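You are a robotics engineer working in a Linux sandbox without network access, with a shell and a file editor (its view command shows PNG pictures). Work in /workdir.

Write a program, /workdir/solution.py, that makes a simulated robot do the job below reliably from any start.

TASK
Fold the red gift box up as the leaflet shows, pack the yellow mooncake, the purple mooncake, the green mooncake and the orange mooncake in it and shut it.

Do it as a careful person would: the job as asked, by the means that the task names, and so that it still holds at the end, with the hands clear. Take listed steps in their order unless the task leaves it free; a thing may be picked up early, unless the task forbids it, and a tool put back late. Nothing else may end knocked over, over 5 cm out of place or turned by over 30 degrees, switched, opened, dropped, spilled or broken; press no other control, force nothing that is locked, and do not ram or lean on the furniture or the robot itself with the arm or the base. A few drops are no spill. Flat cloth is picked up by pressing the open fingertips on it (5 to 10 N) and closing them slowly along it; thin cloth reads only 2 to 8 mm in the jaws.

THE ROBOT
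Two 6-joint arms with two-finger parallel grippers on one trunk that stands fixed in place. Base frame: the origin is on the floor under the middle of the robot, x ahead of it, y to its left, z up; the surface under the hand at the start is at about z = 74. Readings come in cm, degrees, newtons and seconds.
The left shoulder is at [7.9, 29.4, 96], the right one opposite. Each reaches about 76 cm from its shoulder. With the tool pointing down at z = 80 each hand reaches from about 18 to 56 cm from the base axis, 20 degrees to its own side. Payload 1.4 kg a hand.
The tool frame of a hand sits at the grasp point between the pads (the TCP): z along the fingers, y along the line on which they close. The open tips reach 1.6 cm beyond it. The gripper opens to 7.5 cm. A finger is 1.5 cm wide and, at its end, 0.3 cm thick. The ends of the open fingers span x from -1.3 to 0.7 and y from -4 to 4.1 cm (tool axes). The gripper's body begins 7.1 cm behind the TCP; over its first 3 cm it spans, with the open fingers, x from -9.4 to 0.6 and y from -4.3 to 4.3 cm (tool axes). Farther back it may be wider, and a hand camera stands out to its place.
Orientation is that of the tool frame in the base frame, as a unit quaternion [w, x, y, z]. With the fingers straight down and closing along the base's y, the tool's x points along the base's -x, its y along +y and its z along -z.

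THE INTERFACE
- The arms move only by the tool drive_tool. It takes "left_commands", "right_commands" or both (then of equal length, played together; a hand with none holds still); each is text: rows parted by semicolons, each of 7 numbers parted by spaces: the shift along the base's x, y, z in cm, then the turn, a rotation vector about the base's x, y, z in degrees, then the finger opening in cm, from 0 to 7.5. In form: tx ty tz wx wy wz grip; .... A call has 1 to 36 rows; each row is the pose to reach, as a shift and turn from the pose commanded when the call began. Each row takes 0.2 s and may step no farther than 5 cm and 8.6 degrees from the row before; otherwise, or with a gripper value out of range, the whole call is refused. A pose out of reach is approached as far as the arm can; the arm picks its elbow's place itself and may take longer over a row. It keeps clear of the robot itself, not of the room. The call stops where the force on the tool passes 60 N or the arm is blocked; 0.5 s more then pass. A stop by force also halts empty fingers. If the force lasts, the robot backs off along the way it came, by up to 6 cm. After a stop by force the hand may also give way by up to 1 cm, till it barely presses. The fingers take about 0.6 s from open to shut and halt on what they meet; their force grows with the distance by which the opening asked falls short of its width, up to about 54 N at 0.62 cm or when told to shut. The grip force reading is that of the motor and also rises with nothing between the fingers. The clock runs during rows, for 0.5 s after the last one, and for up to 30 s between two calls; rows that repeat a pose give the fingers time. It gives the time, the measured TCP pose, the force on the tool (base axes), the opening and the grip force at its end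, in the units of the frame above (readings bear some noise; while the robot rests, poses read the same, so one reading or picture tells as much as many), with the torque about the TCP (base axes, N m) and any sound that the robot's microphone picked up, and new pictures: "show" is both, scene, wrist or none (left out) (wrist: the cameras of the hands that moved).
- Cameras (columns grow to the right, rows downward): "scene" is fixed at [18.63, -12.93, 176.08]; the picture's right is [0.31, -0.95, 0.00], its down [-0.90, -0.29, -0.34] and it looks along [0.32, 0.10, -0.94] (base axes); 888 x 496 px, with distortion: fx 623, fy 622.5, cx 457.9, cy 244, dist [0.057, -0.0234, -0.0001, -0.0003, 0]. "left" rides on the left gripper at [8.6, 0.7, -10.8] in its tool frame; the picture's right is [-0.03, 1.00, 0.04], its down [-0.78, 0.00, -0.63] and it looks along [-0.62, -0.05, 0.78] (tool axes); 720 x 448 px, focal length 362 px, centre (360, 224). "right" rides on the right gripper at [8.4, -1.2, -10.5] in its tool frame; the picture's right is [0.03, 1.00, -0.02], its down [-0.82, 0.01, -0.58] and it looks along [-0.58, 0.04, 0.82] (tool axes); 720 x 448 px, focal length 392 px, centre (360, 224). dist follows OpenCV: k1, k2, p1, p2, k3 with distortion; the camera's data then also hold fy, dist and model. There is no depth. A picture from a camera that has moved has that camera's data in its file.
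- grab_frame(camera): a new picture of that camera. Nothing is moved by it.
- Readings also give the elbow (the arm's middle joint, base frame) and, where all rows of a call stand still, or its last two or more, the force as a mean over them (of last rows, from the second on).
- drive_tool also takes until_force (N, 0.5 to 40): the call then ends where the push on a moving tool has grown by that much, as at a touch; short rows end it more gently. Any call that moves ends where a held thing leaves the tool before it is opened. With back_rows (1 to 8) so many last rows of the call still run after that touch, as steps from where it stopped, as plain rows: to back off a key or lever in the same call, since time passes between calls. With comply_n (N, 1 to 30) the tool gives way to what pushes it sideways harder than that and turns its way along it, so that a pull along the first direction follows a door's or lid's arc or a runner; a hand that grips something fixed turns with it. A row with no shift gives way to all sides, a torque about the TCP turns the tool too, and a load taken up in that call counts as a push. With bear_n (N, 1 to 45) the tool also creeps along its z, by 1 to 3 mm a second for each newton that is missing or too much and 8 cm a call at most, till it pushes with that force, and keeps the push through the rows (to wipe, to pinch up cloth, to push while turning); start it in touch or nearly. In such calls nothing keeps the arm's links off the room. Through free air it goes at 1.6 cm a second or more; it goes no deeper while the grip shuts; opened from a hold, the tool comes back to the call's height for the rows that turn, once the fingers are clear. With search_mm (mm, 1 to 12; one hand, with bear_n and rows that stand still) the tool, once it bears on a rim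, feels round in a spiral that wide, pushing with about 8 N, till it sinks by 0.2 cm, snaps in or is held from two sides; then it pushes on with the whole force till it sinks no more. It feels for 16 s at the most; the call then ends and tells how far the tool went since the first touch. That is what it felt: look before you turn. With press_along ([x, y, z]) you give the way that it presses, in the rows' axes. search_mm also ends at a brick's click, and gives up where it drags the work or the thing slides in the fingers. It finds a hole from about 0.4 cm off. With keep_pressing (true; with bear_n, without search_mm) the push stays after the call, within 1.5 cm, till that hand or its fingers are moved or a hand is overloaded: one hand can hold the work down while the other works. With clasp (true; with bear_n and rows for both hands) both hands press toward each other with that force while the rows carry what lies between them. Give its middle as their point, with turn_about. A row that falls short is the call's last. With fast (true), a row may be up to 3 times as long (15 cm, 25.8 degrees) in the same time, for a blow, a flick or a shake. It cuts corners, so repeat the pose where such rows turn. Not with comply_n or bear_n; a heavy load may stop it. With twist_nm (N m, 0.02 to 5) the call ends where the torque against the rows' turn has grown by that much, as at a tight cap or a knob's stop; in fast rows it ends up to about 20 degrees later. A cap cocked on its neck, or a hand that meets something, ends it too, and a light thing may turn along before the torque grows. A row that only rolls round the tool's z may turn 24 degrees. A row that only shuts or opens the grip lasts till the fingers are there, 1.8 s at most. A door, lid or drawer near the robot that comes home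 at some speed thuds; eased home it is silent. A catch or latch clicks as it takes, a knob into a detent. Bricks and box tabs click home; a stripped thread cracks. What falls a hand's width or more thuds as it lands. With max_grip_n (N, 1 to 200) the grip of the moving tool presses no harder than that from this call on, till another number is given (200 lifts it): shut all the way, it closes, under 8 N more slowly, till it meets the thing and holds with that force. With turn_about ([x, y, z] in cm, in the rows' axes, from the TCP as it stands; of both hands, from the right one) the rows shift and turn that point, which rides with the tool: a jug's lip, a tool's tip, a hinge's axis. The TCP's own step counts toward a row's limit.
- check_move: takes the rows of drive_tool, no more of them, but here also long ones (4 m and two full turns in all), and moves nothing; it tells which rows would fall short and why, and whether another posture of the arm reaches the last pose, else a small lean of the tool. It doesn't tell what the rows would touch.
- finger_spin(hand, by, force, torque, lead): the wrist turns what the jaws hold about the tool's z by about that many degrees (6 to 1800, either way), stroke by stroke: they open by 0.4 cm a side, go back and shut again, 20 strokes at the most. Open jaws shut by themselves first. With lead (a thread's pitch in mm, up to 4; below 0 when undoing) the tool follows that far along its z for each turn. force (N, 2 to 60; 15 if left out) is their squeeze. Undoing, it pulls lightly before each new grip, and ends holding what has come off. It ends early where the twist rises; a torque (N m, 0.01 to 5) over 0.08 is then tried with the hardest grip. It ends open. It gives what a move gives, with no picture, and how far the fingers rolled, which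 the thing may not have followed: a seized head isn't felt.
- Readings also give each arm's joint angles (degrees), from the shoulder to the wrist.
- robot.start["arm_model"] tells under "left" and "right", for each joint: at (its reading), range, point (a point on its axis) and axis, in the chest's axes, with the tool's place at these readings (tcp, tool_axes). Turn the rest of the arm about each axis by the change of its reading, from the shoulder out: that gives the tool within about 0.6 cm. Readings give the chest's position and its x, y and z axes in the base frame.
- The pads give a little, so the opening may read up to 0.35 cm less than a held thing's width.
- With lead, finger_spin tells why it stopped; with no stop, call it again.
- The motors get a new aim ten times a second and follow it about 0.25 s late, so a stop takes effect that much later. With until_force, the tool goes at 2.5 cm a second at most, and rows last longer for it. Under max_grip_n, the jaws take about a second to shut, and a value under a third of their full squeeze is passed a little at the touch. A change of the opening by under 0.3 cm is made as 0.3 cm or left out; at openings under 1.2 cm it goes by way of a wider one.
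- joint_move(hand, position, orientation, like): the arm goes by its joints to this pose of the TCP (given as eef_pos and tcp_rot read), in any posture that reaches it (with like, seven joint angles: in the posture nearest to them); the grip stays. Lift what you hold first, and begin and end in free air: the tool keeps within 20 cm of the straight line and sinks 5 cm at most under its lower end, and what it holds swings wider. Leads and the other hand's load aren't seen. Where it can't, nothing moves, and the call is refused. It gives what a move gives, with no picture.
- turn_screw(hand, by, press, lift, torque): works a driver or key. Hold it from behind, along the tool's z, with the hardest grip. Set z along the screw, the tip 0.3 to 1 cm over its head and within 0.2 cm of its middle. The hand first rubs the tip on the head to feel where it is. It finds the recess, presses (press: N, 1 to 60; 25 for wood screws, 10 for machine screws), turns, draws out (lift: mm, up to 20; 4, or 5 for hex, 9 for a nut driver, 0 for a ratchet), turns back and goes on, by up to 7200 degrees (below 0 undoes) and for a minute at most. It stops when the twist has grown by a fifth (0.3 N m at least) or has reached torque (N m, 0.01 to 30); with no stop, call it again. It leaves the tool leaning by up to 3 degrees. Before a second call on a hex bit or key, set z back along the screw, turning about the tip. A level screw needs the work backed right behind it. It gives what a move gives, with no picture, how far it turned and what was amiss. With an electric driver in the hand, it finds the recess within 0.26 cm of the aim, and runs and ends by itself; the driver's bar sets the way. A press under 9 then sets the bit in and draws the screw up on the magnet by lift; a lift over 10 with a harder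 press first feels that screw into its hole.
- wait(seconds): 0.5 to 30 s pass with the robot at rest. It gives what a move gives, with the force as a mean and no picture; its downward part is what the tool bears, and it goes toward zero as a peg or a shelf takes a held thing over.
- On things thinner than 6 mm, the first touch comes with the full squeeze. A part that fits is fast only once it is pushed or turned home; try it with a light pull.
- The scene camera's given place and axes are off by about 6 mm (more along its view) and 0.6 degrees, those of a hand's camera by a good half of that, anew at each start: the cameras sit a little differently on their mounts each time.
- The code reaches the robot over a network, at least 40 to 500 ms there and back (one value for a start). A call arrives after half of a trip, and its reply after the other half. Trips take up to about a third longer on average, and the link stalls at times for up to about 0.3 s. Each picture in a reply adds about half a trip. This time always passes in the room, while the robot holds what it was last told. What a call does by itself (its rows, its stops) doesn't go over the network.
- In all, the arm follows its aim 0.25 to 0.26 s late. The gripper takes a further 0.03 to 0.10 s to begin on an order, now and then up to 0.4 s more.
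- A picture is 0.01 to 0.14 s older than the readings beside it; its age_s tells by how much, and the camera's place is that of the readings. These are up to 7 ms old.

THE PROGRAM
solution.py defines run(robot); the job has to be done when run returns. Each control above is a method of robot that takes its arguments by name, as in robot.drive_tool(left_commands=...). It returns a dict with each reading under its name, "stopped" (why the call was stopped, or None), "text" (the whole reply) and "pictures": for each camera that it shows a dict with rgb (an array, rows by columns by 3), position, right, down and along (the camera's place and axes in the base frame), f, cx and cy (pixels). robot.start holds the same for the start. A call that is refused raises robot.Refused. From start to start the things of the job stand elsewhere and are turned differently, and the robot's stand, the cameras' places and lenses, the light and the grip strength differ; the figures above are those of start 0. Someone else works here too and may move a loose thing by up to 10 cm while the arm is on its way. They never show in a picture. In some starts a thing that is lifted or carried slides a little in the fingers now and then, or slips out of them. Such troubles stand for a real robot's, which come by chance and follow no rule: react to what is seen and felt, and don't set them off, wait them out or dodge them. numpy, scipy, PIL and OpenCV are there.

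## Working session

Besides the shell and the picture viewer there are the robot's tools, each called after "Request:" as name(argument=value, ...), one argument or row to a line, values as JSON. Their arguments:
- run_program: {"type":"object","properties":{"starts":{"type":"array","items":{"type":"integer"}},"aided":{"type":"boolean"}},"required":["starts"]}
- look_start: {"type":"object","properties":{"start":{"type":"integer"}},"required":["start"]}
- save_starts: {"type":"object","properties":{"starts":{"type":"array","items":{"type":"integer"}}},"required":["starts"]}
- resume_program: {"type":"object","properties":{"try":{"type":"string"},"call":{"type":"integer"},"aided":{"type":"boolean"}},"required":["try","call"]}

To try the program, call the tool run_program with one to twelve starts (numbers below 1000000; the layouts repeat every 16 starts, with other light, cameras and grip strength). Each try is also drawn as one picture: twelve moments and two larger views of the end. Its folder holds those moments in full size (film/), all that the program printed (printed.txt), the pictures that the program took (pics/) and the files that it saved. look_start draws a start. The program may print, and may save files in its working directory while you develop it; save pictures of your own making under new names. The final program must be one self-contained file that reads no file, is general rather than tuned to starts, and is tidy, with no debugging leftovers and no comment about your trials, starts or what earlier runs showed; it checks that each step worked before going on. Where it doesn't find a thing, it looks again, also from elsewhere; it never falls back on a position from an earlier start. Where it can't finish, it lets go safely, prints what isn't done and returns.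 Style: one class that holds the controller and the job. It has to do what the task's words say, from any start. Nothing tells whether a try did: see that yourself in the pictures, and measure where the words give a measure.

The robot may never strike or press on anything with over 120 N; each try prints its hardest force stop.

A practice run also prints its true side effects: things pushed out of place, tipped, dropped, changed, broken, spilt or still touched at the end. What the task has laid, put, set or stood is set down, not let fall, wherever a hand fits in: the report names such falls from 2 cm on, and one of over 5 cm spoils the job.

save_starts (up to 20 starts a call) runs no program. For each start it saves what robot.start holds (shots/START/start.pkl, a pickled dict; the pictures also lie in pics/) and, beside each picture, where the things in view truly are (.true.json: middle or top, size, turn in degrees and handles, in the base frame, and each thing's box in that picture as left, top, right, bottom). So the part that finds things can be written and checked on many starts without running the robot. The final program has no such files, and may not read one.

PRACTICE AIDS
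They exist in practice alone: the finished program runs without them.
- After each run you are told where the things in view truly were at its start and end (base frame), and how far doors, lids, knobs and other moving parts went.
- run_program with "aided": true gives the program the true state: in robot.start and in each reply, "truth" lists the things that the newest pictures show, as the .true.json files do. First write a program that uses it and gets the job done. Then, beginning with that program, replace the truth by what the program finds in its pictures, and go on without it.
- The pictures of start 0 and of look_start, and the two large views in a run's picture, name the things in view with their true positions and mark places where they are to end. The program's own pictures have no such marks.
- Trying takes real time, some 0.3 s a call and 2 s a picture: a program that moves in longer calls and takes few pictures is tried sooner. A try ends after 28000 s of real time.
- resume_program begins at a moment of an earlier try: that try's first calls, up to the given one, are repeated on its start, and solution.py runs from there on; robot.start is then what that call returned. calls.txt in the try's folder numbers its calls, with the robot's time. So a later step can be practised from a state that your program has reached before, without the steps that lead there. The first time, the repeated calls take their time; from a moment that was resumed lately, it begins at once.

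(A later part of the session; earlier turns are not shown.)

```bash
cd /workdir && cat src/c_move.py
```

```text
    # ------------------------------------------------------------------------ moving

    def frame(self, hand, place=None):
        """Origin and axes in which a hand's waypoints are given; the right hand's are mirrored."""
        place = self.state if place is None else place
        return np.array(place[:3]), turn(Z * place[3]) * (1, SIDE[hand], 1)

    def tip(self, hand, motors=None, place=None):
        """Where the fingertips are, in the terms of the hand's waypoints."""
        origin, frame = self.frame(hand, place)
        at, axes = true_links(self.state, hand, self.motors(hand) if motors is None else motors)[3]
        return frame.T @ (at - origin), frame.T @ axes * (1, SIDE[hand], 1)

    def solve(self, hand, way, place=None):
        """The motor angles that truly bring the fingertips to a waypoint."""
        origin, frame = self.frame(hand, place)
        error, foot = self.state[ARM[hand]], shoulder(hand)
        base = turn(error[3:6])
        at = foot + base.T @ (origin + frame @ way.at - foot - error[:3])
        axes = base.T @ (frame @ way.axes * (1, SIDE[hand], 1)) @ turn(-error[12:])
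        return solve_arm(hand, at, axes, error[6:12])

    def clearance(self, hand, motors, grip, obstacles, bare=0):
        """The arm's gaps to the cakes and the other arm, the box, the table, the trunk and the leaflet.

        The last `bare` cm of the fingers may touch the box and the table."""
        card, spheres = obstacles
        body = self.body(hand, motors, grip)
        at, radius = body[:, :3], body[:, 3]
        counts = np.r_[np.tile(-FINGER[:, 2] > bare, 2), np.ones(len(body) - 2 * len(FINGER), bool)]
        x, y, z = ((at - self.leaflet[:3]) @ turn(Z * self.leaflet[3])).T
        stand = np.c_[z * sin(LEAFLET_LEAN) - x * cos(LEAFLET_LEAN), np.abs(y) - LEAFLET_HALF,
                      z - LEAFLET_LENGTH * cos(LEAFLET_LEAN)] - 1
        gaps = [(cdist(at, spheres[:, :3]) - spheres[:, 3]).min(1) - radius,
                (card.query(at, distance_upper_bound=12)[0] - radius - CARD)[counts],
                (at[:, 2] - radius - self.state[2])[counts]]
        for outside in (np.maximum(TRUNK[0] - at, at - TRUNK[1]), stand):
            gaps.append(np.linalg.norm(np.maximum(outside, 0), axis=1) + np.minimum(outside.max(1), 0) - radius)
        gaps[3] = np.r_[gaps[3], (np.linalg.norm(at - shoulder(hand) + 2 * Z, axis=1) - radius - 7)[:-len(UPPER_LINK)]]
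        return np.array([gap.min() for gap in gaps])

    def obstacles(self, hand, state=None):
        turns, shifts = panel_frames(self.state if state is None else state)
        card = np.einsum('pij,pj->pi', turns[FACES[0], :, :2], FACES[1]) + shifts[FACES[0]]
        return cKDTree(card), np.vstack([self.body(OTHER[hand]), self.cake_spheres()])

    def room(self, hand, way, obstacles, bare=0, place=None):
        """How freely a hand takes a pose: its least gap, less what it misses the pose by."""
        motors = self.solve(hand, way, place)
        at, axes = self.tip(hand, motors, place)
        miss = 3 * np.linalg.norm(at - way.at) + np.linalg.norm(turn_of(axes @ way.axes.T)) / 5
        return min(self.clearance(hand, motors, way.grip, obstacles, bare).min(), 2) - miss

    def roomiest(self, hand, ways, bare=0, place=None):
        """The first of the poses that leave the most room."""
        obstacles = self.obstacles(hand)
        return max(ways, key=lambda way: round(self.room(hand, way, obstacles, bare, place), 1))

    def command(self, hand, motors, push):
        """The pose to ask for: beyond the wanted one by what the soft joints stick, sag and bend."""
        slope = jacobian(hand, motors)
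        friction = np.array([.3, .3 + .024 * np.linalg.norm(slope[:2, 0]), .9, 1.05, .85, 1])
        arm = links(hand, motors)[3][1] @ self.contact[hand]
        bent = np.degrees(slope.T @ np.r_[push + .6 * Z, np.cross(arm, push * Z)] / 100 / STIFFNESS)
        aim = motors + friction * self.drag[hand] + bent + self.trim[hand]
        tip, axes = links(hand, np.clip(aim, LOWEST - 2, HIGHEST + 2))[3]
        return tip - TCP_TO_TIP * axes[:, 2], axes

    def drive(self, hand, poses, **options):
        """One call through as many of the poses as it takes; tells how many are done and why it ended early."""
        origin, axes = self.commanded[hand]
        path, (at, spin) = [], self.commanded[hand]
        for i, (goal, goal_spin, grip) in enumerate(poses[:36]):
            shift, swing = goal - at, turn_of(goal_spin @ spin.T)
            count = 1 + int(max(np.linalg.norm(shift) / 4.8, np.linalg.norm(swing) / 8.4))
            path += [(at + shift * t, turn(swing * t) @ spin, grip, int(i + t)) for t in np.arange(1, count + 1) / count]
            at, spin = goal, goal_spin
        path = path[:36]
        text = ';'.join(' '.join(f'{number:.3f}' for number in (*(at - origin), *turn_of(spin @ axes.T), grip))
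                        for at, spin, grip, _ in path)
        self.take(self.robot.drive_tool(**{hand + '_commands': text}, **options))
        why = self.reading['stopped'] or ''.join(self.reading[key] for key in self.reading if 'out of reach' in key)
        if not why:
            self.commanded[hand] = path[-1][:2]
            return path[-1][3], ''
        for halted in SIDE if self.reading['stopped'] else [hand]:
            self.commanded[halted] = self.read_tcp(halted)
            self.adrift.add(halted)
        row = re.search(r'row (\d+)', why)
        return path[min(int(row[1]), len(path)) - 1][3] if row else 0, why

    def play(self, hand, rows, **options):
        """Drives a hand through rows of motor angles, opening and push (base axes)."""
        poses = []
        for motors, grip, push in rows:
            self.drag[hand] = np.clip(self.drag[hand] + (motors - self.aim[hand]) / .4, -1, 1)
            self.aim[hand], self.grip[hand], self.push[hand] = motors, grip, push
            poses.append((*self.command(hand, motors, push), grip))
        stops = 0
        while poses:
            done, why = self.drive(hand, poses, **options)
            poses, stops = poses[done:], stops + bool(why)
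            if stops > 3 or (self.reading['stopped'] and 'left the tool' not in why):
                self.aim[hand], self.push[hand] = self.motors(hand), np.zeros(3)
                raise Unfinished(f'the {hand} hand was stopped: {why}')
            if self.reading['stopped']:
                other = OTHER[hand]
                self.drive(other, [(*self.command(other, self.aim[other], self.push[other]), self.grip[other])])

    def settle(self, hand):
        """Takes up, in free air, what the joints have stayed off their aim."""
        for _ in range(4):
            miss = self.aim[hand] - self.motors(hand)
            if np.linalg.norm(jacobian(hand, self.aim[hand])[:3] @ np.radians(miss)) < .12:
                break
            drag = np.where(np.abs(miss) > .12, np.sign(miss), self.drag[hand])
            self.trim[hand] += np.clip(miss, -1, 1) * np.where(drag * self.drag[hand] > .6, .6, -.4)
            self.drag[hand] = np.where(drag * self.drag[hand] > .6, self.drag[hand], .8 * drag)
            self.play(hand, [(self.aim[hand], self.grip[hand], self.push[hand])])

    def regain(self, hand):
        """After a stop the robot's commanded pose is unknown; a move by the joints sets it anew."""
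        at, axes = self.command(hand, self.aim[hand], np.zeros(3))
        x, y, z, w = Rotation.from_matrix(axes).as_quat()
        self.reading = self.robot.joint_move(hand=hand, position=at.tolist(), orientation=[w, x, y, z],
                                             like=self.reading[hand + '_joint angles'])
        self.commanded[hand] = at, axes
        self.adrift.discard(hand)

    def rows(self, hand, ways, speed=1.5, place=None):
        """Rows along straight lines through the waypoints, at `speed` cm a row."""
        frame = self.frame(hand, place)[1]
        last = Way(*self.tip(hand, self.aim[hand], place), self.grip[hand], frame.T @ self.push[hand])
        rows = []
        for way in ways:
            way = Way(*(old if new is None else np.asarray(new, float) for old, new in zip(last, way)))
            shift, spin, gain = way.at - last.at, turn_of(way.axes @ last.axes.T), way.push - last.push
            count = 1 + int(max(np.linalg.norm(shift) / speed, np.linalg.norm(spin) / 6,
                                np.linalg.norm(gain) / 3, abs(way.grip - last.grip) / 2 / speed))
            for t in np.arange(1, count + 1) / count:
                motors = self.solve(hand, Way(last.at + shift * t, turn(spin * t) @ last.axes), place)
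                rows.append((motors, last.grip + (way.grip - last.grip) * t, frame @ (last.push + gain * t)))
            last = way
        return rows

    def move(self, hand, *ways, speed=1.5, place=None, **options):
        self.play(hand, self.rows(hand, ways, speed, place), **options)

    def follow(self, hand, ways):
        """Pushes card along the waypoints, step by step, and harder by as much as the fingertips lag."""
        extra = 0
        for way in ways:
            along = way.push / (np.linalg.norm(way.push) + 1e-9)
            self.move(hand, way._replace(push=way.push + extra * along), speed=.7)
            slope = jacobian(hand, self.aim[hand])[:3].T @ self.frame(hand)[1] @ along
            lag = (self.tip(hand, self.aim[hand])[0] - self.tip(hand)[0]) @ along
            extra = np.clip(extra + .8 * lag / max(.3, (slope ** 2 / STIFFNESS).sum() / 100), -2, 5)

    def steer(self, hand, ways):
        """Like `follow`, for card that gives way in any direction."""
        extra = np.zeros(3)
        for way in ways:
            self.move(hand, way._replace(push=way.push + extra), speed=.7)
            slope = jacobian(hand, self.aim[hand])[:3].T @ self.frame(hand)[1]
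            lag = self.tip(hand, self.aim[hand])[0] - self.tip(hand)[0]
            extra += .8 * np.linalg.solve(slope.T / STIFFNESS @ slope / 100 + .2 * np.eye(3), lag)
            extra /= max(1, np.linalg.norm(extra) / 4)

    @staticmethod
    def sweep(hand, stops):
        """Evenly spaced motor angles through the stops."""
        path = []
        for a, b in zip(stops, stops[1:]):
            rate = jacobian(hand, (a + b) / 2) @ np.radians(b - a)
            count = 1 + int(max(np.linalg.norm(rate[:3]) / 2.5, np.degrees(np.linalg.norm(rate[3:])) / 7,
                                np.abs(b - a).max() / 8))
            path += list(np.linspace(a, b, count + 1)[1:])
        return path

    def route(self, hand, goal, grip):
        """Motor angles through free air to the goal, and the least gaps once the hand is under way."""
        obstacles = self.obstacles(hand)
        ends, grips = (self.aim[hand], goal), (self.grip[hand], grip)
        poses = [links(hand, end)[3] for end in ends]
        wanted = [min(2, self.clearance(hand, *end, obstacles).min()) for end in zip(ends, grips)]
        chance = np.random.default_rng(0)
        best = None
        for attempt in range(60):
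            lift = Z * (2 + attempt % 5 * 4) + chance.normal(size=(2, 3)) * min(attempt // 5 * 2, 7)
            vias = [solve_arm(hand, at + by, axes) for (at, axes), by in zip(poses, lift)] if attempt else []
            path = self.sweep(hand, [ends[0], *vias, ends[1]])
            path = [(motors, grips[2 * i + 2 > len(path)]) for i, motors in enumerate(path)]
            gaps = np.array([self.clearance(hand, *row, obstacles) for row in path])
            steps = np.arange(len(path))
            short = np.minimum(2, np.minimum(wanted[0] + .3 * steps, wanted[1] + .3 * steps[::-1])) - gaps.min(1)
            cost = (np.maximum(short, 0) ** 2).sum() + .02 * len(path)
            if best is None or cost < best[0]:
                best = cost, path, gaps[len(path) // 3:].min(0)
            if short.max() < .3:
                break
        return best[1:]

    def travel(self, hand, way, place=None):
        """Brings the hand to a waypoint, round whatever stands between; an idle other hand makes way."""
        grip, goal = self.grip[hand] if way.grip is None else way.grip, self.solve(hand, way, place)
        self.idle.discard(hand)
        path, gaps = self.route(hand, goal, grip)
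        if gaps[0] < 1.7 and OTHER[hand] in self.idle:
            self.park(OTHER[hand])
            path, gaps = self.route(hand, goal, grip)
        if gaps[[0, 2, 3]].min() < -1:
            raise Unfinished(f'the {hand} hand has no free way')
        self.trim[hand], self.contact[hand] = np.zeros(6), np.zeros(3)
        self.play(hand, [(*row, np.zeros(3)) for row in path])
        if hand in self.adrift:
            self.regain(hand)
```

```bash
cd /workdir && sed -n 1,250p src/d_job.py
```

```text
    # ------------------------------------------------------------------------ handling

    def park(self, hand):
        self.travel(hand, Way((33, 34, 97), tool(0, 15), 7.5), WORLD)

    @staticmethod
    def gazing(axes, target, distance=30):
        """The waypoint from which the hand's camera has the target in clear view beside the open fingers."""
        return Way(target - axes @ (distance * np.array([-.42, 0, .9]) + (8.4, .8, -12.3)), axes, 7.5)

    def survey(self):
        """Finds the blank and learns, by looking at it from several sides, where the hands truly are."""
        views = [self.view(camera, picture) for camera, picture in self.robot.start['pictures'].items()]
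        self.find_blank(views)
        self.observe(views=views)
        self.find_leaflet(views)
        self.park('right')
        seen = []
        for hand in SIDE:
            views = []
            for yaw, ahead, inward, distance in ((-10, 20, 25, 30), (-65, 25, 0, 30), (-30, 25, -15, 34), (15, 10, 25, 34)):
                self.travel(hand, self.gazing(tool(yaw - SIDE[hand] * self.state[3], ahead, inward), (5, 3, 0), distance))
                views.append(self.view(hand))
                self.observe(views=views[-1:])
            self.find_fingertips(views)
            self.travel(hand, Way((38, 30, 99), tool(-25, 30), 7.5), WORLD)
            seen.append(self.view(hand))
            self.park(hand)
        seen.append(self.view('scene'))
        if self.observe(views=seen[-1:]) < .5:
            raise Unfinished('the blank is not to be seen')
        self.find_leaflet(seen)
        self.table_front = self.on_table(self.obstacles('left')[0].data)[:, 0].min() - 1

    def hold_down(self, hand, at, axes, grip=6, force=22):
        """Pins the card to the table with both fingertips."""
        spot = np.array([*at, CARD])
        self.travel(hand, Way(spot + 4 * Z, axes, grip))
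        self.move(hand, Way(spot + Z), Way(spot), Way(), Way(push=-force * Z), speed=1)

    def hold_floor(self, hand):
        """Pins the box by its floor, on the hand's own side."""
        way = self.roomiest(hand, [Way(np.array([x, 5.5, CARD]), tool(yaw, ahead, inward), 4) for ahead in (28, 35, 20)
                                   for yaw in (-45, -20, -70, -90) for inward in (0, -12) for x in (0, -1.5, 1.5)], 3.5)
        self.hold_down(hand, way.at[:2], way.axes, way.grip, 28)

    def slide_box(self, hand, goal, pull=0):
        """Slides the box, which the hand holds, over the table to a place."""
        start, way = self.state[:4].copy(), Way(*self.tip(hand, self.aim[hand]))
        held = self.tip(hand)[0]
        span = goal[:3] + turn(Z * goal[3]) @ way.at - start[:3] - turn(Z * start[3]) @ way.at
        push = self.push[hand] + pull * span / np.linalg.norm(span)
        places = np.linspace(start, goal, 3 + int(np.linalg.norm(span) / .8 + abs(goal[3] - start[3]) / 3))
        self.play(hand, [(self.solve(hand, way, place), self.grip[hand], push) for place in places])
        self.state[:4] = goal + np.r_[(self.frame(hand, goal)[1] @ (self.tip(hand, place=goal)[0] - held))[:2], 0, 0]
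        self.aim[hand] = self.motors(hand)
        self.expect(slide=2)

    def slide_blank(self, hand, goal):
        self.hold_down(hand, (FLOOR_X - 1.2, 0), tool(0, 20), 7.5, 7)
        self.slide_box(hand, goal, 6)
        self.let_up(hand)
        self.observe(hand, 'scene')

    def let_up(self, hand, height=4):
        self.move(hand, Way(push=0 * Z), Way(self.tip(hand)[0] + height * Z))
        self.idle.add(hand)

    def lever(self, hand, panel, spot, length, axes, bias=0):
        """Bends a flat flap up: one finger pins the card at the crease, the other's pad lifts the edge."""
        span = min(7.5, length + 1.6)
        edge = np.array([spot[0], spot[1] + length, 0])

        def tilted(angle, about, reach, **more):
            return Way(about + turn(X * (angle + bias)) @ Y * reach, turn(X * (angle + bias)) @ axes, **more)

        self.park(OTHER[hand])
        beside = tilted(-4.5, edge + .9 * Y, -span / 2, grip=span)
        self.travel(hand, beside._replace(at=beside.at + 4 * Z))
        self.move(hand, Way(beside.at + Z), speed=1)
        self.settle(hand)
        self.move(hand, Way(beside.at - .15 * Z), Way(), Way(push=-2 * Z), Way(beside.at + (0, -1.2, -.15), push=-2 * (Y + Z)), speed=.4)
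        edge[1] = self.tip(hand)[0][1] + span / 2
        self.move(hand, tilted(-4, edge, -span / 2, push=-5 * Z), Way(push=-26 * Z))
        for step in range(1, 5):
            span -= .31
            rows = self.rows(hand, [tilted(step - 4.4, edge, -span / 2)] * 3)
            self.play(hand, rows + [(rows[-1][0], span, rows[-1][2])] * 3, max_grip_n=10)
        span = self.width(hand)
        rows = self.rows(hand, [tilted(angle, edge - span * Y + CARD * Z, span / 2) for angle in np.r_[0:4:.5, 5:48:9j]])
        self.play(hand, [(motors, self.grip[hand], push) for motors, _, push in rows])
        self.dwell(3)
        self.play(hand, [(self.aim[hand], span, -2 * Z)] * 2)
        self.move(hand, Way(self.tip(hand)[0] + Z, grip=7.5, push=0 * Z), Way(self.tip(hand)[0] + 5 * Z))
        self.expect({panel: 18})
        self.inspect(hand, panel)

    def inspect(self, hand, *panels):
        """Looks at these panels, from further sides too while their creases stay in doubt."""
        spin, shift = self.posed(hand, panels[0], {})
        target = spin[:, :2] @ (PANELS[panels[0]].outline.mean(0) * (1, SIDE[hand])) + shift
        obstacles = self.obstacles(hand)
        ways = [self.gazing(tool(yaw, ahead, inward), target, 31) for ahead in (15, 0, 30, 45, 60)
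                for yaw, inward in ((-60, 0), (-20, 20), (-95, 0))]
        for way in sorted(ways, key=lambda way: -min(0, round(self.room(hand, way, obstacles) - 1)))[:3]:
            self.travel(hand, way)
            if self.observe(hand, 'scene') > .6 and all(self.doubt[CREASE[name], CREASE[name]] < 16 for name in panels):
                break
        self.idle.add(hand)

    def squeeze(self, hand, force, opening=0):
        self.play(hand, [(self.aim[hand], opening, self.push[hand])] * 5, max_grip_n=force)

    def dwell(self, seconds=5):
        """Gives a bent crease the time to set."""
        self.take(self.robot.wait(seconds=seconds))

    def posed(self, hand, panel, angles):
        """The turn and the shift of a panel at these crease angles, in the terms of the hand's waypoints."""
        state = np.r_[WORLD, self.state[4:20]]
        for name, value in angles.items():
            state[CREASE[name]] = value
        mirror = np.array([1, SIDE[hand], 1])
        spin, shift = (part[NAMES.index(panel)] for part in panel_frames(state))
        return mirror[:, None] * spin * mirror, shift * mirror

    def hooked(self, hand, panel, edge, angles, axes, force=0, gap=0, grip=2.5):
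        """The waypoint at which the pad of the hindmost finger bears a panel's edge, and later its tip the face."""
        spin, shift = self.posed(hand, panel, angles)
        out = np.cross(Z, PANELS[panel].axis) * (1, SIDE[hand], 1)
        spoke, face = spin @ out, spin[:, 2]
        on_pad = spoke @ out > -axes[:, 2] @ out
        forward = -np.sign(axes[:, 1] @ out) * axes[:, 1]
        pad = np.cross(forward, np.cross(out, Z)) if on_pad else spoke
        depth = np.interp(spoke @ out, (.25, .7), (1.2, 2))
        at = spin @ (*edge, 0) + shift - depth * pad - (gap + .1) * face + forward * grip / 2
        return Way(at, axes, grip, (force * face - 2 * (spoke[2] < .6) * spoke) * (gap <= 0))

    def against(self, hand, panel, spot, angle, axes, depth=0, gap=0, others=()):
        """The waypoint at which the shut fingers hold a panel at an angle from its outside.

        They touch it near `spot` of the flat blank, `depth` above their tips."""
        state = np.r_[WORLD, self.state[4:20]]
        for name, value in {**dict(others), panel: angle}.items():
            state[CREASE[name]] = value
        index, (_, pivot, hinge, outline) = NAMES.index(panel), PANELS[panel]
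        mirror = np.array([1, SIDE[hand], 1])
        spin, shift = (part[index] for part in panel_frames(state))
        spin, spot = mirror[:, None] * spin, np.array([*spot, 0]) * mirror
        edges = FINGER_EDGES @ axes.T @ spin
        level = edges[FINGER_EDGES[:, 2] == -depth]
        weights = np.exp(5 * level[:, 2])
        tip = spot - weights @ level / weights.sum()
        edges += tip
        over = (BOUNDS[index, :, :2] @ edges[:, :2].T < BOUNDS[index, :, 2:]).all(0)
        tip[2] -= edges[over, 2].max(initial=0) + gap
        strain = max(0, angle - max(self.angle(panel), set_after(angle))) * (gap <= 0)
        force = SPRING * np.ptp(outline @ hinge[:2]) * strain / np.cross(hinge, spot - pivot)[2]
        return Way(spin @ tip + shift * mirror, axes, 0, force * spin[:, 2])

    @staticmethod
    def spread(way, grip):
        """The waypoint with the jaws open and the inner finger where the shut ones were."""
        return way._replace(at=way.at + way.axes[:, 1] * grip / 2, grip=grip)

    @staticmethod
    def on_wing(lid, wing, out, grip, wall=None):
        """The waypoint with the jaws astride a wing, for these slopes of the lid, the wing and the back wall."""
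        wall = lid if wall is None else wall
        rise, face = turn(-Y * lid)[:, ::2].T
        spoke, across = cos(wing) * Y + sin(wing) * face, sin(wing) * Y - cos(wing) * face
        along = -cos(12) * spoke + sin(12) * rise
        at = ((FLOOR_X, LID_Y, CARD / 2) + turn(-Y * wall) @ X * WALL + 6.5 * rise + out * spoke
              - across * (grip - CARD) / 2)
        return Way(at, np.array([np.cross(across, along), across, along]).T, grip, face * wall / 30)

    def lift_back_wall(self, hand):
        """Lifts the lid, and the back wall with it, by one of its wings."""
        helper, wing = OTHER[hand], hand + ' lid wing'
        self.lever(hand, wing, (20, LID_Y), WING, tool(0, 28))
        under = self.on_wing(0, 37, 0, 4.5)
        self.travel(hand, under._replace(at=under.at + 7.5 * Y + 3 * Z))
        self.hold_down(helper, (1, 2), tool(-45, 28))
        self.move(hand, Way(under.at + 7 * Y + .4 * Z), Way(under.at + 4.5 * Y + .4 * Z),
                  self.on_wing(0, 37, 3.5, 4.5), self.on_wing(0, 40, 1.8, 3), self.on_wing(0, 42, 1.8, CARD), speed=.7)
        self.squeeze(hand, 25)
        for part in np.linspace(0, 1, 13)[1:].reshape(3, 4):
            self.move(hand, *(self.on_wing(78 * t, 42, 1.8, 0, 95 * t) for t in part), speed=1)
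        self.dwell()
        self.move(hand, Way(grip=3, push=0 * Z), self.on_wing(50, 35, 2.5, 3)._replace(push=0 * Z), Way(self.on_wing(50, 30, 8, 3).at))
        self.expect({wing: 20, 'back wall': 42, 'lid': 0})
        self.observe(hand, helper, 'scene')
        self.let_up(helper)

    def push_back_wall(self, hand, angle=112):
        """Reaches in behind the half-raised back wall and folds it beyond upright."""
        helper, start = OTHER[hand], self.angle('back wall')

        def behind(angle, gap=0):
            way = self.against(hand, 'back wall', (11.6, 7), angle, tool(0, 0, 60), gap=gap)
            return self.spread(way, 3 * (angle < 85 and not gap))

        entry = np.array([14, 8, 2.1]) if start < 45 else behind(start, 1.5).at
        self.hold_down(helper, (-3.5, 3), tool(-10, 36), 6)
        self.travel(hand, Way(entry + (0, 10, 3), behind(0).axes, 3))
        self.move(hand, Way(entry + 8 * Y), Way(entry))
        self.move(hand, *map(behind, np.linspace(max(50, start), angle, 12)), speed=.7)
        self.dwell(8)
        self.move(hand, *(behind(a, .3) for a in np.linspace(angle, set_after(angle) - 10, 8)))
        self.move(hand, Way(self.tip(hand)[0] + (1, 11, 2)))
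        self.expect({'back wall': set_after(angle), 'lid': 0})
        self.inspect(hand, 'back wall')
        self.let_up(helper)

    def push_front_wall(self, hand):
        """Takes the edge of the front wall on a finger's pad and folds the wall over."""
        helper, axes, pressing = OTHER[hand], tool(-90, 22, -30), tool(-90, 27, -5)

        def behind(angle, gap=0):
            force = min(angle / 17, 4.3)
            return self.hooked(hand, 'front wall', (-FLOOR_X - WALL, 3.5), {'front wall': angle}, axes, force, gap, 6 - min(angle, 60) / 60)

        def on_lid(drop):
            spin, shift = self.posed(helper, 'lid', {'back wall': self.angle('back wall') - drop})
            return Way(spin @ (15.5, 5, CARD + .2) + shift, tool(-70, 27, -12), 0)

        under = self.spread(Way(np.array([-FLOOR_X - WALL, 3.5, .8]), axes), 6)
        self.travel(hand, Way(under.at + (-1.2, 0, 3), axes, 6))
        self.move(hand, Way(under.at - 1.2 * X), speed=.7)
        self.settle(hand)
        self.travel(helper, on_lid(-15))
        self.move(helper, on_lid(0), on_lid(13), speed=.5)
        self.move(hand, Way(under.at + 2.2 * X), speed=.7)
        self.move(helper, on_lid(0), on_lid(-20), speed=.5)
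        self.hold_down(helper, (3.8, 7), pressing, 3.5, 30)
        self.expect({'front wall': 20}, spread=5)
        self.observe(hand, helper, 'scene')
        self.follow(hand, map(behind, np.linspace(max(20, self.angle('front wall')), 137, 16)))
        self.move(hand, behind(150)._replace(push=(12, 0, -33)))
        self.dwell(8)
        self.move(hand, *(behind(angle, .5) for angle in range(140, 70, -15)))
        self.move(hand, Way((-FLOOR_X - 2, 3.5, WALL - 1.5), tool(-90, 22), 7), Way((-FLOOR_X - 4.2, 3.5, WALL - 1.5)), speed=.7)
        self.move(hand, Way(self.tip(hand)[0] + (1, 0, 4)))
        self.expect({'front wall': 85, 'left front ear': -40, 'right front ear': -40})
        self.observe(hand, helper, 'scene')
        self.let_up(helper)

    def fold_ear(self, hand, wall, angle=150):
        """Turns an ear of a standing wall in, and so far beyond that it stays along the floor's edge."""
        ear, end, start = f'{hand} {wall} ear', END[wall], -48 * (wall == 'front')
```

```bash
cd /workdir && sed -n 251,480p src/d_job.py
```

```text
        def behind(angle, gap=0):
            axes = tool(np.clip((angle - 35) / 2, 0, 50), 0, 55) if end > 0 else tool(-85, 48, np.interp(angle, (50, 140), (-22, 15)))
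            spot = 9.4 if end > 0 else -np.interp(angle, (0, 70), (8.1, 9.6))
            return self.against(hand, ear, (spot, EAR_Y + 4.2), angle, axes, 0, gap)

        first = behind(start, 1.2)
        self.travel(hand, first._replace(at=first.at + (0, 5, 3)))
        self.move(hand, Way(first.at + (end, 5, 0)), first)
        self.follow(hand, map(behind, np.arange(angle, start + 10, -14)[::-1]))
        self.dwell()
        self.move(hand, *(behind(a, .3) for a in np.linspace(angle - 10, 60, 6)))
        self.move(hand, Way(self.tip(hand)[0] + (0, 2, 4)))
        self.expect({ear: set_after(angle)})
        self.inspect(hand, ear)

    def astride_ear(self, hand, wall, fold=90, grip=0):
        ear = hand + ' back ear'
        spin, shift = self.posed(hand, ear, {'back wall': wall, ear: fold})
        return Way(spin @ (9.5, EAR_Y + 3.5, CARD / 2) + shift, tool(0, wall - 44), grip)

    def hold_ear(self, hand):
        """Pinches the back wall's folded ear, the handle by which the wall is righted and the box held."""
        way = self.astride_ear(hand, self.angle('back wall'), self.angle(hand + ' back ear'), 3)
        self.travel(hand, way._replace(at=way.at - 5.5 * way.axes[:, 2]))
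        self.move(hand, way, speed=1)
        self.settle(hand)
        self.squeeze(hand, 50)
        self.lower_ear(hand, 72)
        self.inspect(OTHER[hand], OTHER[hand] + ' outer wall')

    def lower_ear(self, hand, wall):
        """Turns the back wall to an angle by the ear that the hand holds."""
        (at, axes), hinge, start = self.tip(hand), PANELS['back wall'].pivot, self.angle('back wall')
        for angle in np.linspace(start, wall, 3)[1:]:
            spin = turn(Y * (start - angle))
            self.move(hand, Way(hinge + spin @ (at - hinge), spin @ axes, 0, (30 - angle) / 7 * Z), speed=.5)
        self.expect({'back wall': wall, hand + ' back ear': 90}, 1, 5)

    def hold_front(self, hand):
        """Pins the box at the foot of the front wall, which the jaws hold a little short of upright."""
        def astride(angle, height, grip):
            spin, shift = self.posed(hand, 'front wall', {'front wall': angle})
            return Way(spin @ (-FLOOR_X - height, 4, CARD / 2) + shift, tool(-90, 20, angle - 90), grip)

        start = self.angle('front wall')
        self.travel(hand, astride(start, 8.5, 3.5))
        self.move(hand, astride(start, 5, 3.5), astride(84, 2, 3), speed=1)
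        self.settle(hand)
        self.move(hand, astride(84, 1.2, 1.5), speed=.5)
        self.squeeze(hand, 30)
        self.move(hand, astride(84, .3, 0))
        self.expect({'front wall': 84}, 1, 3)

    def release_ear(self, hand):
        self.move(hand, Way(push=0 * Z), Way(grip=2), Way())
        at, axes = self.tip(hand)
        self.move(hand, Way(at - 3 * axes[:, 2] + 4 * Z))

    def raise_side(self, hand):
        """Stands a side wall up by the edge of its inner half."""
        chain = [f'{hand} {name}' for name in SIDE_WALL]
        start = [self.angle(name) for name in chain]

        def lifted(angle, gap=0):
            angles = dict(zip(chain, np.maximum(start, (angle, angle / 6, 20 * (angle > 5)))))
            return self.hooked(hand, chain[2], (-1, FLOOR_Y + FLAP), angles, tool(0, 22, 32), angle / 90, gap, 4)

        first = lifted(0)
        first.at[2] = max(first.at[2], 1.3)
        self.travel(hand, Way(first.at + (0, 2.2, 3), first.axes, first.grip))
        self.move(hand, Way(first.at + 2.2 * Y), speed=.7)
        self.settle(hand)
        self.move(hand, first, Way(), Way(), *map(lifted, range(10, 91, 10)), speed=.7)
        self.dwell()
        self.move(hand, *(lifted(angle, .6) for angle in range(80, 39, -10)))
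        self.move(hand, Way(self.tip(hand)[0] + (0, 2, 4)))
        self.expect(dict(zip(chain, (55, 5, 12))))
        self.observe(hand, OTHER[hand], 'scene')

    def roll_side(self, hand):
        """Rolls a side wall's inner half over the ears with one finger while the other holds the outer half."""
        chain = [f'{hand} {name}' for name in SIDE_WALL]
        start = [self.angle(name) for name in chain]

        def rolled(outer, bend, lean, gap=0):
            top = max(bend / 3, bend - 90)
            spin, shift = self.posed(hand, chain[2], dict(zip(chain, (outer, top, bend - top))))
            at = spin @ (np.interp(bend, (30, 110), (.5, 2.8)), FLOOR_Y + FLAP - 1.5, -.2 - gap) + shift
            return self.spread(Way(at, tool(0, 45, lean), push=-3 * Z * (bend > 100)), (10.1 - at[1]) / cos(lean) if bend > 95 else 6)

        first = rolled(start[0], start[1] + start[2], 40, 1.5)
        self.travel(hand, first._replace(at=first.at + (0, 2, 2)))
        self.move(hand, first)
        self.settle(hand)
        self.move(hand, rolled(55, 15, 40), rolled(60, 20, 40), rolled(70, 25, 40), rolled(82, 28, 40), rolled(86, 50, 40), speed=.7)
        for bend, lean in ((70, 36), (90, 30), (110, 24), (135, 18), (155, 10), (170, 0)):
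            self.move(hand, rolled(88, bend, lean), speed=.5, max_grip_n=10)
            if bend == 110 and hand == self.first:
                self.lower_ear(OTHER[hand], 91)
        self.squeeze(hand, 10)
        self.squeeze(hand, 40)
        self.expect(dict(zip(chain, (90, 58, 122))), 1, 2)

    def seat_tabs(self, hand):
        """Presses the rolled wall down with the palm while the inner finger alone holds its tabs over the slots."""
        def bearing_down(force, outward=0, gap=0):
            axes = tool(0, 47) @ turn(-X * .7 * outward)
            return Way((-3.4, 9.4, WALL + 2 * CARD + gap) - axes @ HEEL, axes, 2.2, outward * Y - force * Z)

        self.clicks, self.contact[hand] = 0, HEEL
        self.move(OTHER[hand], Way(push=-20 * Z))
        for outward in (8, 10, 7, 11, 9):
            self.move(hand, bearing_down(0, outward, .7), Way(), Way(), Way(), speed=.4)
            for force in (6, 14, 22, 30):
                if not self.clicks:
                    self.move(hand, bearing_down(force, outward), speed=.4)
                    self.dwell(1.5)
            if self.clicks:
                self.move(hand, bearing_down(34, 5))
                self.dwell(4)
            self.move(hand, bearing_down(15), bearing_down(0), bearing_down(0, 0, .6))
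            self.squeeze(hand, 40)
            if self.clicks:
                break
        self.move(OTHER[hand], Way(push=0 * Z))
        return self.clicks > 0

    def let_go(self, hand, grip, away):
        self.move(hand, Way(push=0 * Z), Way(grip=grip), Way(), Way(self.tip(hand)[0] + away))
        self.idle.add(hand)

    def hold_wall(self, hand):
        """Pins the finished tray by its side wall, in front of the wing."""
        way = Way(np.array([-1.5, EAR_Y, 3.9]), tool(0, 46), 3)
        self.travel(hand, way._replace(at=way.at + (-2, 0, 4.5)))
        self.move(hand, way, speed=1)
        self.settle(hand)
        self.squeeze(hand, 50)
        self.move(hand, Way(push=-16 * Z))

    def twist(self, hand, flap):
        """Pinches a flap of the upright lid and turns it over."""
        spot, most = ((RIDGE + 2.2, 6.2), 116) if flap == 'tuck flap' else ((FLOOR_X + WALL + 4.5, LID_Y + 2.8), 104)

        def pinching(angle, grip=0, away=0):
            spin, shift = self.posed(hand, flap, {flap: angle})
            return Way(spin @ (np.array([*spot, CARD / 2]) + away * Y) + shift, spin @ turn(Y * 90) @ tool(-90, 72), grip)

        start, rest = self.angle(flap), set_after(most)
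        self.travel(hand, pinching(start, 4, 6))
        self.move(hand, pinching(start, 4), speed=1)
        self.settle(hand)
        self.squeeze(hand, 50)
        self.move(hand, *map(pinching, np.linspace(start, most, 9)), speed=.7)
        self.dwell()
        self.move(hand, *map(pinching, np.linspace(most, rest, 4)), Way(grip=3), Way(), pinching(rest, 3, 6))
        self.expect({flap: rest})

    def fold_wing(self, hand):
        """Turns a wing round onto the lid and presses it flat there, so that it springs back only to upright."""
        wing = hand + ' lid wing'
        if self.angle(wing) < 60:
            self.twist(hand, wing)
        spin, shift = self.posed(hand, 'lid', {})
        crease = spin @ (FLOOR_X + WALL + 4.8, LID_Y, 0) + shift

        def sweeping(before, beside, grip, push=(0, 0)):
            return self.spread(Way(crease + (-before, beside, 0), tool(-90, 71), push=-np.array([*push, 0])), grip)

        self.travel(hand, sweeping(3.3, 6.5, 5.2))
        self.move(hand, sweeping(3.3, 3, 5.2))
        self.follow(hand, [sweeping(3.7, 1, 5.2, (.8, 2.5)), sweeping(3.7, 0, 5.2, (.2, 3)),
                           sweeping(3.5, -1.3, 4.6, (0, 3)), sweeping(2.7, -2.4, 3, (0, 3))])
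        self.move(hand, sweeping(1.2, -3.1, 1.3, (0, 1.5)), speed=.6, max_grip_n=50)
        self.dwell(10)
        self.move(hand, sweeping(3, -2.5, 4), sweeping(3.7, 0, 5), sweeping(3.7, 6, 5))
        self.expect({wing: 100})
        self.inspect(hand, wing)

    def hold_rim(self, hand):
        """Pins the tray by the top of its side wall, from outside the sweep of the lid."""
        way = Way(np.array([-3.8, 9.45, WALL + .8]), tool(-90, 60), 3)
        self.travel(hand, way._replace(at=way.at + (0, 2, 3)))
        self.move(hand, Way(way.at + .7 * Z), speed=.7)
        self.settle(hand)
        self.move(hand, Way(way.at - .2 * Z), Way(), Way(push=-20 * Z), speed=.4)

    def astride_ridge(self, hand, lid, tuck, gap=0):
        """The waypoint with one fingertip on the tuck and, once the lid is low enough, the other on the lid."""
        angles, points, faces = {'lid': lid, 'tuck flap': tuck, 'back wall': 90}, [], []
        for panel, x in (('tuck flap', 3.2), ('lid', -2.3)):
            spin, shift = self.posed(hand, panel, angles)
            points.append(spin @ (RIDGE + x, -1, -.2) + shift)
            faces.append(spin[:, 2])
        span = points[1] - points[0]
        axes = tool(-90, np.interp(lid, (0, 45), (42, 20)), -max(-8, bearing(span[0], span[2])))
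        way = Way(points[0] - gap * axes[:, 2], axes, push=(faces[0] * (tuck - 45) / 14 + faces[1] * lid / 30) * (gap <= 0))
        return self.spread(way, np.linalg.norm(span))

    def shut_lid(self, hand):
        """Lowers the lid, bends the tuck in behind the front wall and presses the lid home."""
        def pressing(lid, force):
            spin, shift = self.posed(hand, 'lid', {'lid': lid, 'back wall': 90})
            return Way(spin @ (RIDGE - 2.3, -1, -.2) + shift - 2.3 * X, tool(-90, 20), 4.6, force * spin[:, 2])

        lid, tuck = self.angle('lid'), self.angle('tuck flap')
        path = np.r_[np.linspace((lid, tuck), (52, 68), 8), np.linspace((52, 75), (55, 114), 7), np.linspace((57, 114), (71, 106), 6)]
        self.travel(hand, self.astride_ridge(hand, lid, tuck, 2))
        self.move(hand, self.astride_ridge(hand, lid, tuck, .2), speed=.6)
        self.steer(hand, (self.astride_ridge(hand, *angles) for angles in path))
        self.move(hand, pressing(72, 2), speed=.5)
        self.expect({'lid': 72, 'tuck flap': 101}, spread=8)
        self.observe(hand, OTHER[hand], 'scene')
        self.steer(hand, (pressing(lid, 3) for lid in (76, 81, 86, 90)))
        self.move(hand, pressing(91, 15))
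        self.dwell(10)
        self.let_up(hand)
        self.expect({'lid': 89, 'tuck flap': 91})
        self.inspect(hand, 'lid')
```

```bash
cd /workdir && cat src/e_cake.py src/f_main.py
```

```text
    # ------------------------------------------------------------------------ the mooncakes

    def on_table(self, points):
        """Points in the frame of the leaflet, which stands square at the back of the table."""
        return (points - self.leaflet[:3]) @ turn(Z * self.leaflet[3])

    @staticmethod
    def nearer_hand(place):
        return 'left' if place[1] > 0 else 'right'

    def sight(self, name, view, ruled_out):
        """The place in a view that looks most like this cake and is not known to be something else."""
        best = .3, None
        for square in self.squares(view, np.array([40, 0, self.state[2]]), 75, .35, [self.cake_size - .1], range(0, 90, 15)):
            back, side, _ = self.on_table(square.place[:3])
            score = square.score - abs(np.log(square.hue / CAKE_HUES[name]))
            if (self.table_front - 8 < back < 25 * (abs(side) > LEAFLET_HALF + 12) and abs(side) < 65
                    and .5 < square.hue / CAKE_HUES[name] < 1.55 and score > best[0] - .25 * (best[1] is None)
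                    and all(np.linalg.norm(square.place[:2] - other[:2]) > 4 for other in [*self.cakes.values(), *ruled_out])):
                best = score, square.place
        return best[1]

    def measure(self, view, place):
        """Fits a square block to the edges near a place; gives nothing unless it is the block of a cake."""
        pose, chance = self.camera_pose(self.state, view), np.random.default_rng(0)
        image = np.log(view.picture['rgb'].astype(np.float32) + 15)
        unit = np.array([(x, y, z) for z in (1, 0) for x, y in ((.5, -.5), (.5, .5), (-.5, .5), (-.5, -.5))])
        starts, ends = np.r_[0:8, 0:4], np.array([1, 2, 3, 0, 5, 6, 7, 4, 4, 5, 6, 7])

        def corners(blocks):
            x, y, heading, size, height = blocks.T[..., None]
            u, v = size * unit[:, 0], size * unit[:, 1]
            return np.stack([x + u * cos(heading) - v * sin(heading), y + u * sin(heading) + v * cos(heading),
                             place[2] + height * unit[:, 2]], -1)

        def rate(blocks, reach):
            points = corners(blocks)
            facing = ((points[:, :4] - points[:, [3, 0, 1, 2]]) * (pose[0] - points[:, :4])).sum(2) > 0
            pixels = project(view.picture, pose, points)
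            along = pixels[:, ends] - pixels[:, starts]
            length = np.linalg.norm(along, axis=2) + 1e-6
            normal = (along[..., ::-1] * (reach, -reach) / length[..., None])[:, :, None]
            line = pixels[:, starts, None] + along[:, :, None] * np.linspace(.08, .92, 8)[:, None]
            smooth = cv2.GaussianBlur(image, (0, 0), reach / 2)
            one, other, free = (sample(plane, spots.reshape(len(blocks), -1, 2)).reshape(len(blocks), 12, 8, -1)
                                for plane, spots in ((smooth, line + normal), (smooth, line - normal), (view.free, line)))
            step = ((one - other) * (free > 0)).mean(2)
            step = np.linalg.norm(2 * step - 1.3 * step.mean(2, keepdims=True), axis=2)
            weight = np.c_[facing | True, facing, (facing != np.roll(facing, 1, 1)) / 2]
            return (weight * step / (step + .25)).sum(1) / weight.sum(1)

        blocks = np.c_[place[:2] + chance.uniform(-2.5, 2.5, (9000, 2)), chance.uniform(0, 90, 9000),
                       np.tile((self.cake_size, CAKE_HEIGHT), (9000, 1))]
        for reach in (5, 4, 3, 2.5, 2, 1.6, 1.4, 1.2):
            scores = rate(blocks, reach)
            best = blocks[np.argsort(-scores)[:int(3 * reach ** 2)]]
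            blocks = best[chance.integers(len(best), size=1500)] + chance.normal(size=(1500, 5)) * (1, 1, 15, .8, .4) * reach / 30
            blocks[:, 3:] = np.clip(blocks[:, 3:], (4.9, 2.1), (6.2, 2.8))
        x, y, heading, size, _ = best[0]
        top = corners(best[:1])[0, :4]
        colour = np.median(sample(view.picture['rgb'], project(view.picture, pose, (.78 * top + .22 * top.mean(0))[None])), 1)
        hue, saturation, _ = cv2.cvtColor(colour[None].astype(np.float32), cv2.COLOR_RGB2HSV)[0, 0]
        if scores.max() > .52 and 13 < hue < 342 and saturation > .15:
            return Square(scores.max(), np.array([x, y, place[2], place[3] + wrap(heading - place[3], 90)]), size, hue)

    def look_at(self, place):
        """A view of a place on the table from above."""
        hand = self.nearer_hand(place)
        frame = np.r_[place[:3], bearing(*(place[:3] - shoulder(hand))[:2])]
        ways = [self.gazing(tool(yaw, ahead), 0 * Z, distance) for distance in (28, 36) for ahead in (20, 35, 5, 50)
                for yaw in (0, -40, 40)]
        self.travel(hand, self.roomiest(hand, ways, place=frame), frame)
        self.idle.add(hand)
        return self.view(hand)

    def locate(self, name):
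        """Finds a cake from close by: where it lay last, else where a camera shows it, else by a search."""
        hint, ruled_out = self.cakes.pop(name, None), []
        search = [np.array([x, k * y, self.state[2]]) for x, y in ((48, 28), (28, 38), (60, 10), (50, 48), (15, 52)) for k in (1, -1)]
        for _ in range(30):
            hint = self.sight(name, self.view('scene'), ruled_out) if hint is None else hint
            if hint is None and not search:
                break
            view = self.look_at(search.pop(0) if hint is None else hint)
            if hint is not None:
                cake = self.measure(view, hint)
                if cake:
                    self.cakes[name], self.cake_size = cake.place, cake.size
                    return
                ruled_out.append(hint)
            hint = self.sight(name, view, ruled_out)
        raise Unfinished(f'the {name} mooncake is not to be found')

    def grasps(self, aheads):
        """Waypoints with the jaws astride a cake, in the cake's frame."""
        return [Way(turn(Z * yaw) @ (min(.3, (25 - ahead) / 30), 0, .7), tool(yaw, ahead), 7.5)
                for ahead in aheads for yaw in (0, 90, -90, 180)]

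    def pick(self, name, aheads):
        """Takes a cake gently and lifts it; tells the hand, and its pose in the frame of the cake."""
        for _ in range(5):
            self.locate(name)
            place = self.cakes.pop(name)
            hand = self.nearer_hand(place)
            way = self.roomiest(hand, self.grasps(aheads), 3.5, place)
            self.cakes[name] = place
            self.travel(hand, way._replace(at=way.at + 5.5 * Z), place)
            self.settle(hand)
            cake = self.measure(self.view(hand), place)
            self.idle.add(hand)
            if not cake or np.linalg.norm(cake.place[:2] - place[:2]) > 1.5 or abs(cake.place[3] - place[3]) > 10:
                continue
            place = cake.place
            del self.cakes[name]
            self.move(hand, way._replace(at=way.at + 2.6 * Z), place=place, speed=1)
            self.settle(hand)
            self.move(hand, way, place=place, speed=.7)
            self.squeeze(hand, CAKE_GRIP)
            self.squeeze(hand, CAKE_GRIP)
            held = Way(*self.tip(hand, place=place))
            self.move(hand, Way(way.at + 4 * Z), place=place, speed=.7)
            if self.holds_cake(hand):
                quarter = turn(-Z * 90 * round(bearing(*held.axes[:2, 1]) / 90 - 1))
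                self.idle.discard(hand)
                self.carried[hand] = name
                return hand, Way(quarter @ held.at, quarter @ held.axes)
            self.cakes[name] = place
            self.move(hand, Way(grip=7.5))
        raise Unfinished(f'the {name} mooncake cannot be picked up')

    def holds_cake(self, hand):
        return abs(self.width(hand) - self.cake_size) < .7

    def put(self, hand, held, place, height, short=0):
        """Sets the cake down, `short` of its place, and slides it home; tells whether it was held to the end."""
        name = self.carried[hand]
        self.travel(hand, held._replace(at=held.at + (-short, 0, height)), place)
        self.settle(hand)
        kept = self.holds_cake(hand)
        if kept:
            self.move(hand, Way(held.at + (-short, 0, .5)), place=place, speed=.7)
            self.settle(hand)
            self.move(hand, Way(held.at + .3 * Z), Way(), Way(held.at - .1 * Z), Way(), place=place, speed=.3)
            self.move(hand, Way(grip=self.width(hand) + .9), Way(), Way(), place=place)
            self.move(hand, Way(held.at + (-short, 0, height + 1)), place=place, speed=1)
        del self.carried[hand]
        self.move(hand, Way(grip=7.5))
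        self.cakes[name] = place
        self.idle.add(hand)
        return kept

    def ease(self, place, aheads):
        """How freely a cake at this place can be taken with the fingers at each of these slopes."""
        hand = self.nearer_hand(place)
        obstacles = self.obstacles(hand)
        return min(max(self.room(hand, way, obstacles, 3.5, place) for way in self.grasps([ahead])) for ahead in aheads)

    @staticmethod
    def clear_by(place, boxes):
        """How far a place lies outside the room that the hands need around the box at any of its places."""
        x, y, _ = np.array([(place[:3] - box[:3]) @ turn(Z * box[3]) for box in boxes]).T
        return np.max([np.abs(y) - 36, -21 - x, x - 36], 0).min()

    def set_aside(self, name, boxes):
        """Moves a cake to where it is out of the way and easy to take up again."""
        for _ in range(4):
            start = self.cakes.pop(name)
            for hand in SIDE:
                self.park(hand)
            if self.clear_by(start, boxes) > -1.5 and self.ease(start, SLOPES) > 0:
                self.cakes[name] = start
                return
            spots = []
            for back, side in np.mgrid[self.table_front + 5:5:3, -54:55:3].reshape(2, -1).T:
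                at = self.leaflet[:3] + turn(Z * self.leaflet[3]) @ (back, side, 0)
                hand = self.nearer_hand(at)
                out = (at - shoulder(hand))[:2]
                gap = min([np.linalg.norm(at - other[:3]) for other in self.cakes.values()])
                cost = (4 * max(0, -self.clear_by(at, boxes)) + 20 * max(0, 11 - gap) + abs(np.linalg.norm(out) - 42) / 4
                        + max(0, abs(side) - 48) + 100 * (hand != self.nearer_hand(start)))
                spots.append((cost, *at, bearing(*out)))
            spot = max((np.array(spot[1:]) for spot in sorted(spots)[:12]), key=lambda spot: min(.5, self.ease(spot, SLOPES)))
            self.cakes[name] = start
            self.put(*self.pick(name, (25, 12, 40, 0, 52)), spot, 4)
            self.locate(name)

    def pack(self, name, end, side):
        """Lays a cake into a quarter of the box, as far back as it goes, so that the tuck finds room in front."""
        hand, held = self.pick(name, [SLOPES[end > 0]])
        size = self.width(hand) + .05
        self.expect()
        self.inspect(OTHER[hand], 'front wall')
        x = FLOOR_X - CARD / 2 - size * (1 - end / 2)
        place = np.r_[self.state[:3] + turn(Z * self.state[3]) @ (x, side * (size / 2 + .9), CARD), self.state[3]]
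        return self.put(hand, held, place, WALL + 1.5, 1.2 if end > 0 else FLOOR_X - CARD / 2 - size)

    # ------------------------------------------------------------------------ the job

    def until(self, aim, done, action, tries=3):
        """Repeats an action until its aim is met."""
        for attempt in range(tries):
            if done():
                return
            action(attempt)
        if not done():
            raise Unfinished(f'could not {aim}')

    def bend(self, panel, least, action):
        self.until('fold the ' + panel, lambda: self.angle(panel) > least, action)

    def bench(self):
        """The place for the box at which both hands reach all round it."""
        def cost(place):
            corners = self.on_table(place[:3] + np.array([(-12.7, 12, 0), (-12.7, -12, 0), (-5, 24, 0), (-5, -24, 0),
                                                          (21, 10, 0), (21, -10, 0)]) @ turn(Z * place[3]).T)[:, 0]
            return (np.sum(((place - (44, 0, place[2], 0)) / (2, 4, 1, 7)) ** 2) + np.linalg.norm(place[:2] - self.state[:2]) / 5
                    + max(0, self.table_front - corners.min()) ** 2 / 4 + max(0, corners.max()) ** 2 / 4)

        return min((np.array([x, y, self.state[2], heading]) for x in range(40, 50) for y in range(-8, 9, 2)
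                    for heading in range(-15, 16, 3)), key=cost)

    def make_room(self):
        for name in CAKE_HUES:
            self.locate(name)
        boxes = self.state[:4].copy(), self.bench()
        for name in sorted(self.cakes, key=lambda name: -self.clear_by(self.cakes[name], boxes)):
            self.set_aside(name, boxes)

    def fold_end_walls(self):
        self.expect()
        self.inspect('left', 'back wall')
        hand = self.first = max(SIDE, key=self.wing_room)
        self.bend('back wall', 25, lambda attempt: self.lift_back_wall(hand))
        self.bend('back wall', 55, lambda attempt: self.push_back_wall(hand))
        bench = self.bench()
        self.until('slide the box into reach', lambda: (np.abs(self.state[:4] - bench) < (2, 3, 9, 7)).all(),
                   lambda attempt: self.slide_blank(hand, bench), 5)
        self.bend('front wall', 75, lambda attempt: self.push_front_wall('left'))

    def wing_room(self, hand):
        obstacles = self.obstacles(hand)[0], np.array([[0, 0, 0, 0]])
        ways = [Way(np.array([20, 11, 0]), tool(0, 28, inward), 7) for inward in (5, -48)]
        ways += [self.on_wing(78 * t, 42, 1.8, 0, 95 * t) for t in (0, .5, 1)]
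        return sum(self.room(hand, way, obstacles, 9) for way in ways)

    def fold_ears(self):
        for hand in SIDE:
            self.bend(hand + ' inner wall', 10, lambda attempt: self.lever(hand, hand + ' inner wall', (-1, 16.8), 6.1, tool(0, 25)))
        for hand in (OTHER[self.first], self.first):
            self.hold_floor(OTHER[hand])
            for wall in END:
                self.bend(f'{hand} {wall} ear', 75, lambda attempt: self.fold_ear(hand, wall))
            if hand != self.first:
                self.let_up(OTHER[hand])

    def fold_side_walls(self):
        first, second = self.first, OTHER[self.first]
        self.bend(first + ' outer wall', 35, lambda attempt: self.raise_side(first))
        if self.angle('front wall') < 78:
            self.hold_front(first)
            self.let_go(first, 3.5, 5 * Z)
        self.let_up(second)
        self.inspect(first, first + ' outer wall')
        self.hold_ear(second)
        self.roll_sides()

    def roll_sides(self):
        first, second = self.first, OTHER[self.first]
        self.roll_side(first)
        self.release_ear(second)
        self.expect({'back wall': 83}, 1, 3)
        self.inspect(second, 'front wall')
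        self.hold_front(second)
        self.latch(first)
        self.let_go(second, 3, 8 * Z)
        self.move(first, Way(push=-18 * Z))
        self.inspect(second, second + ' outer wall')
        self.bend(second + ' outer wall', 35, lambda attempt: self.raise_side(second))
        self.roll_side(second)
        self.latch(second)
        self.let_go(first, 2.5, (-3, 0, 8))
        self.slide_box(second, np.array([44.5, 0, self.state[2], 0]))
        self.let_go(second, 2.5, (-3, 0, 8))
        self.expect({'lid': 0})
        self.inspect(first, 'lid')

    def latch(self, hand):
        if not self.seat_tabs(hand):
            raise Unfinished(f'the tabs of the {hand} wall did not click')
        angles = dict(zip([f'{hand} {name}' for name in (*SIDE_WALL, 'front ear', 'back ear')] + ['front wall'],
                          (89.6, 87, 93, 89.6, 89.6, 88)))
        self.locked |= set(angles)
        self.expect(angles, 1, 1)

    def pack_cakes(self):
        waiting = list(CAKE_HUES)
        for end, side in ((1, 1), (1, -1), (-1, 1), (-1, -1)):
            name = max(waiting, key=lambda name: side * np.sign(self.cakes[name][1]) * 50 + end * self.cakes[name][0])
            if not any(self.pack(name, end, side) for _ in range(4)):
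                raise Unfinished(f'the {name} mooncake keeps slipping')
            waiting.remove(name)

    def fold_lid_flaps(self):
        for hand in SIDE:
            self.expect()
            self.inspect(hand, 'lid')
            self.hold_wall(OTHER[hand])
            self.expect()
            self.inspect(hand, 'lid')
            self.bend('tuck flap', 50, lambda attempt: (self.twist(hand, 'tuck flap'), self.inspect(hand, 'tuck flap', 'lid')))
            self.bend(hand + ' lid wing', 86, lambda attempt: self.fold_wing(hand))
            self.let_go(OTHER[hand], 3, (-2, 0, 5))

    def close_box(self):
        self.expect()
        self.inspect('left', 'lid')
        self.hold_rim('right')
        self.shut_lid('left')
        self.let_up('right')

    def run(self):
        steps = {'find the blank': self.survey, 'find the mooncakes and make room': self.make_room,
                 'stand the front and back walls up': self.fold_end_walls, 'turn the ears in': self.fold_ears,
                 'roll the side walls over': self.fold_side_walls, 'pack the mooncakes': self.pack_cakes,
                 'fold the wings and the tuck': self.fold_lid_flaps, 'shut the lid': self.close_box}
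        try:
            for aim, step in list(steps.items()):
                step()
                del steps[aim]
        except (Unfinished, self.robot.Refused) as trouble:
            print(f'Stopped, as {trouble}. Not done: {"; ".join(steps)}.')
        for hand in SIDE:
            self.park(hand)


def run(robot):
    GiftBoxJob(robot).run()
```

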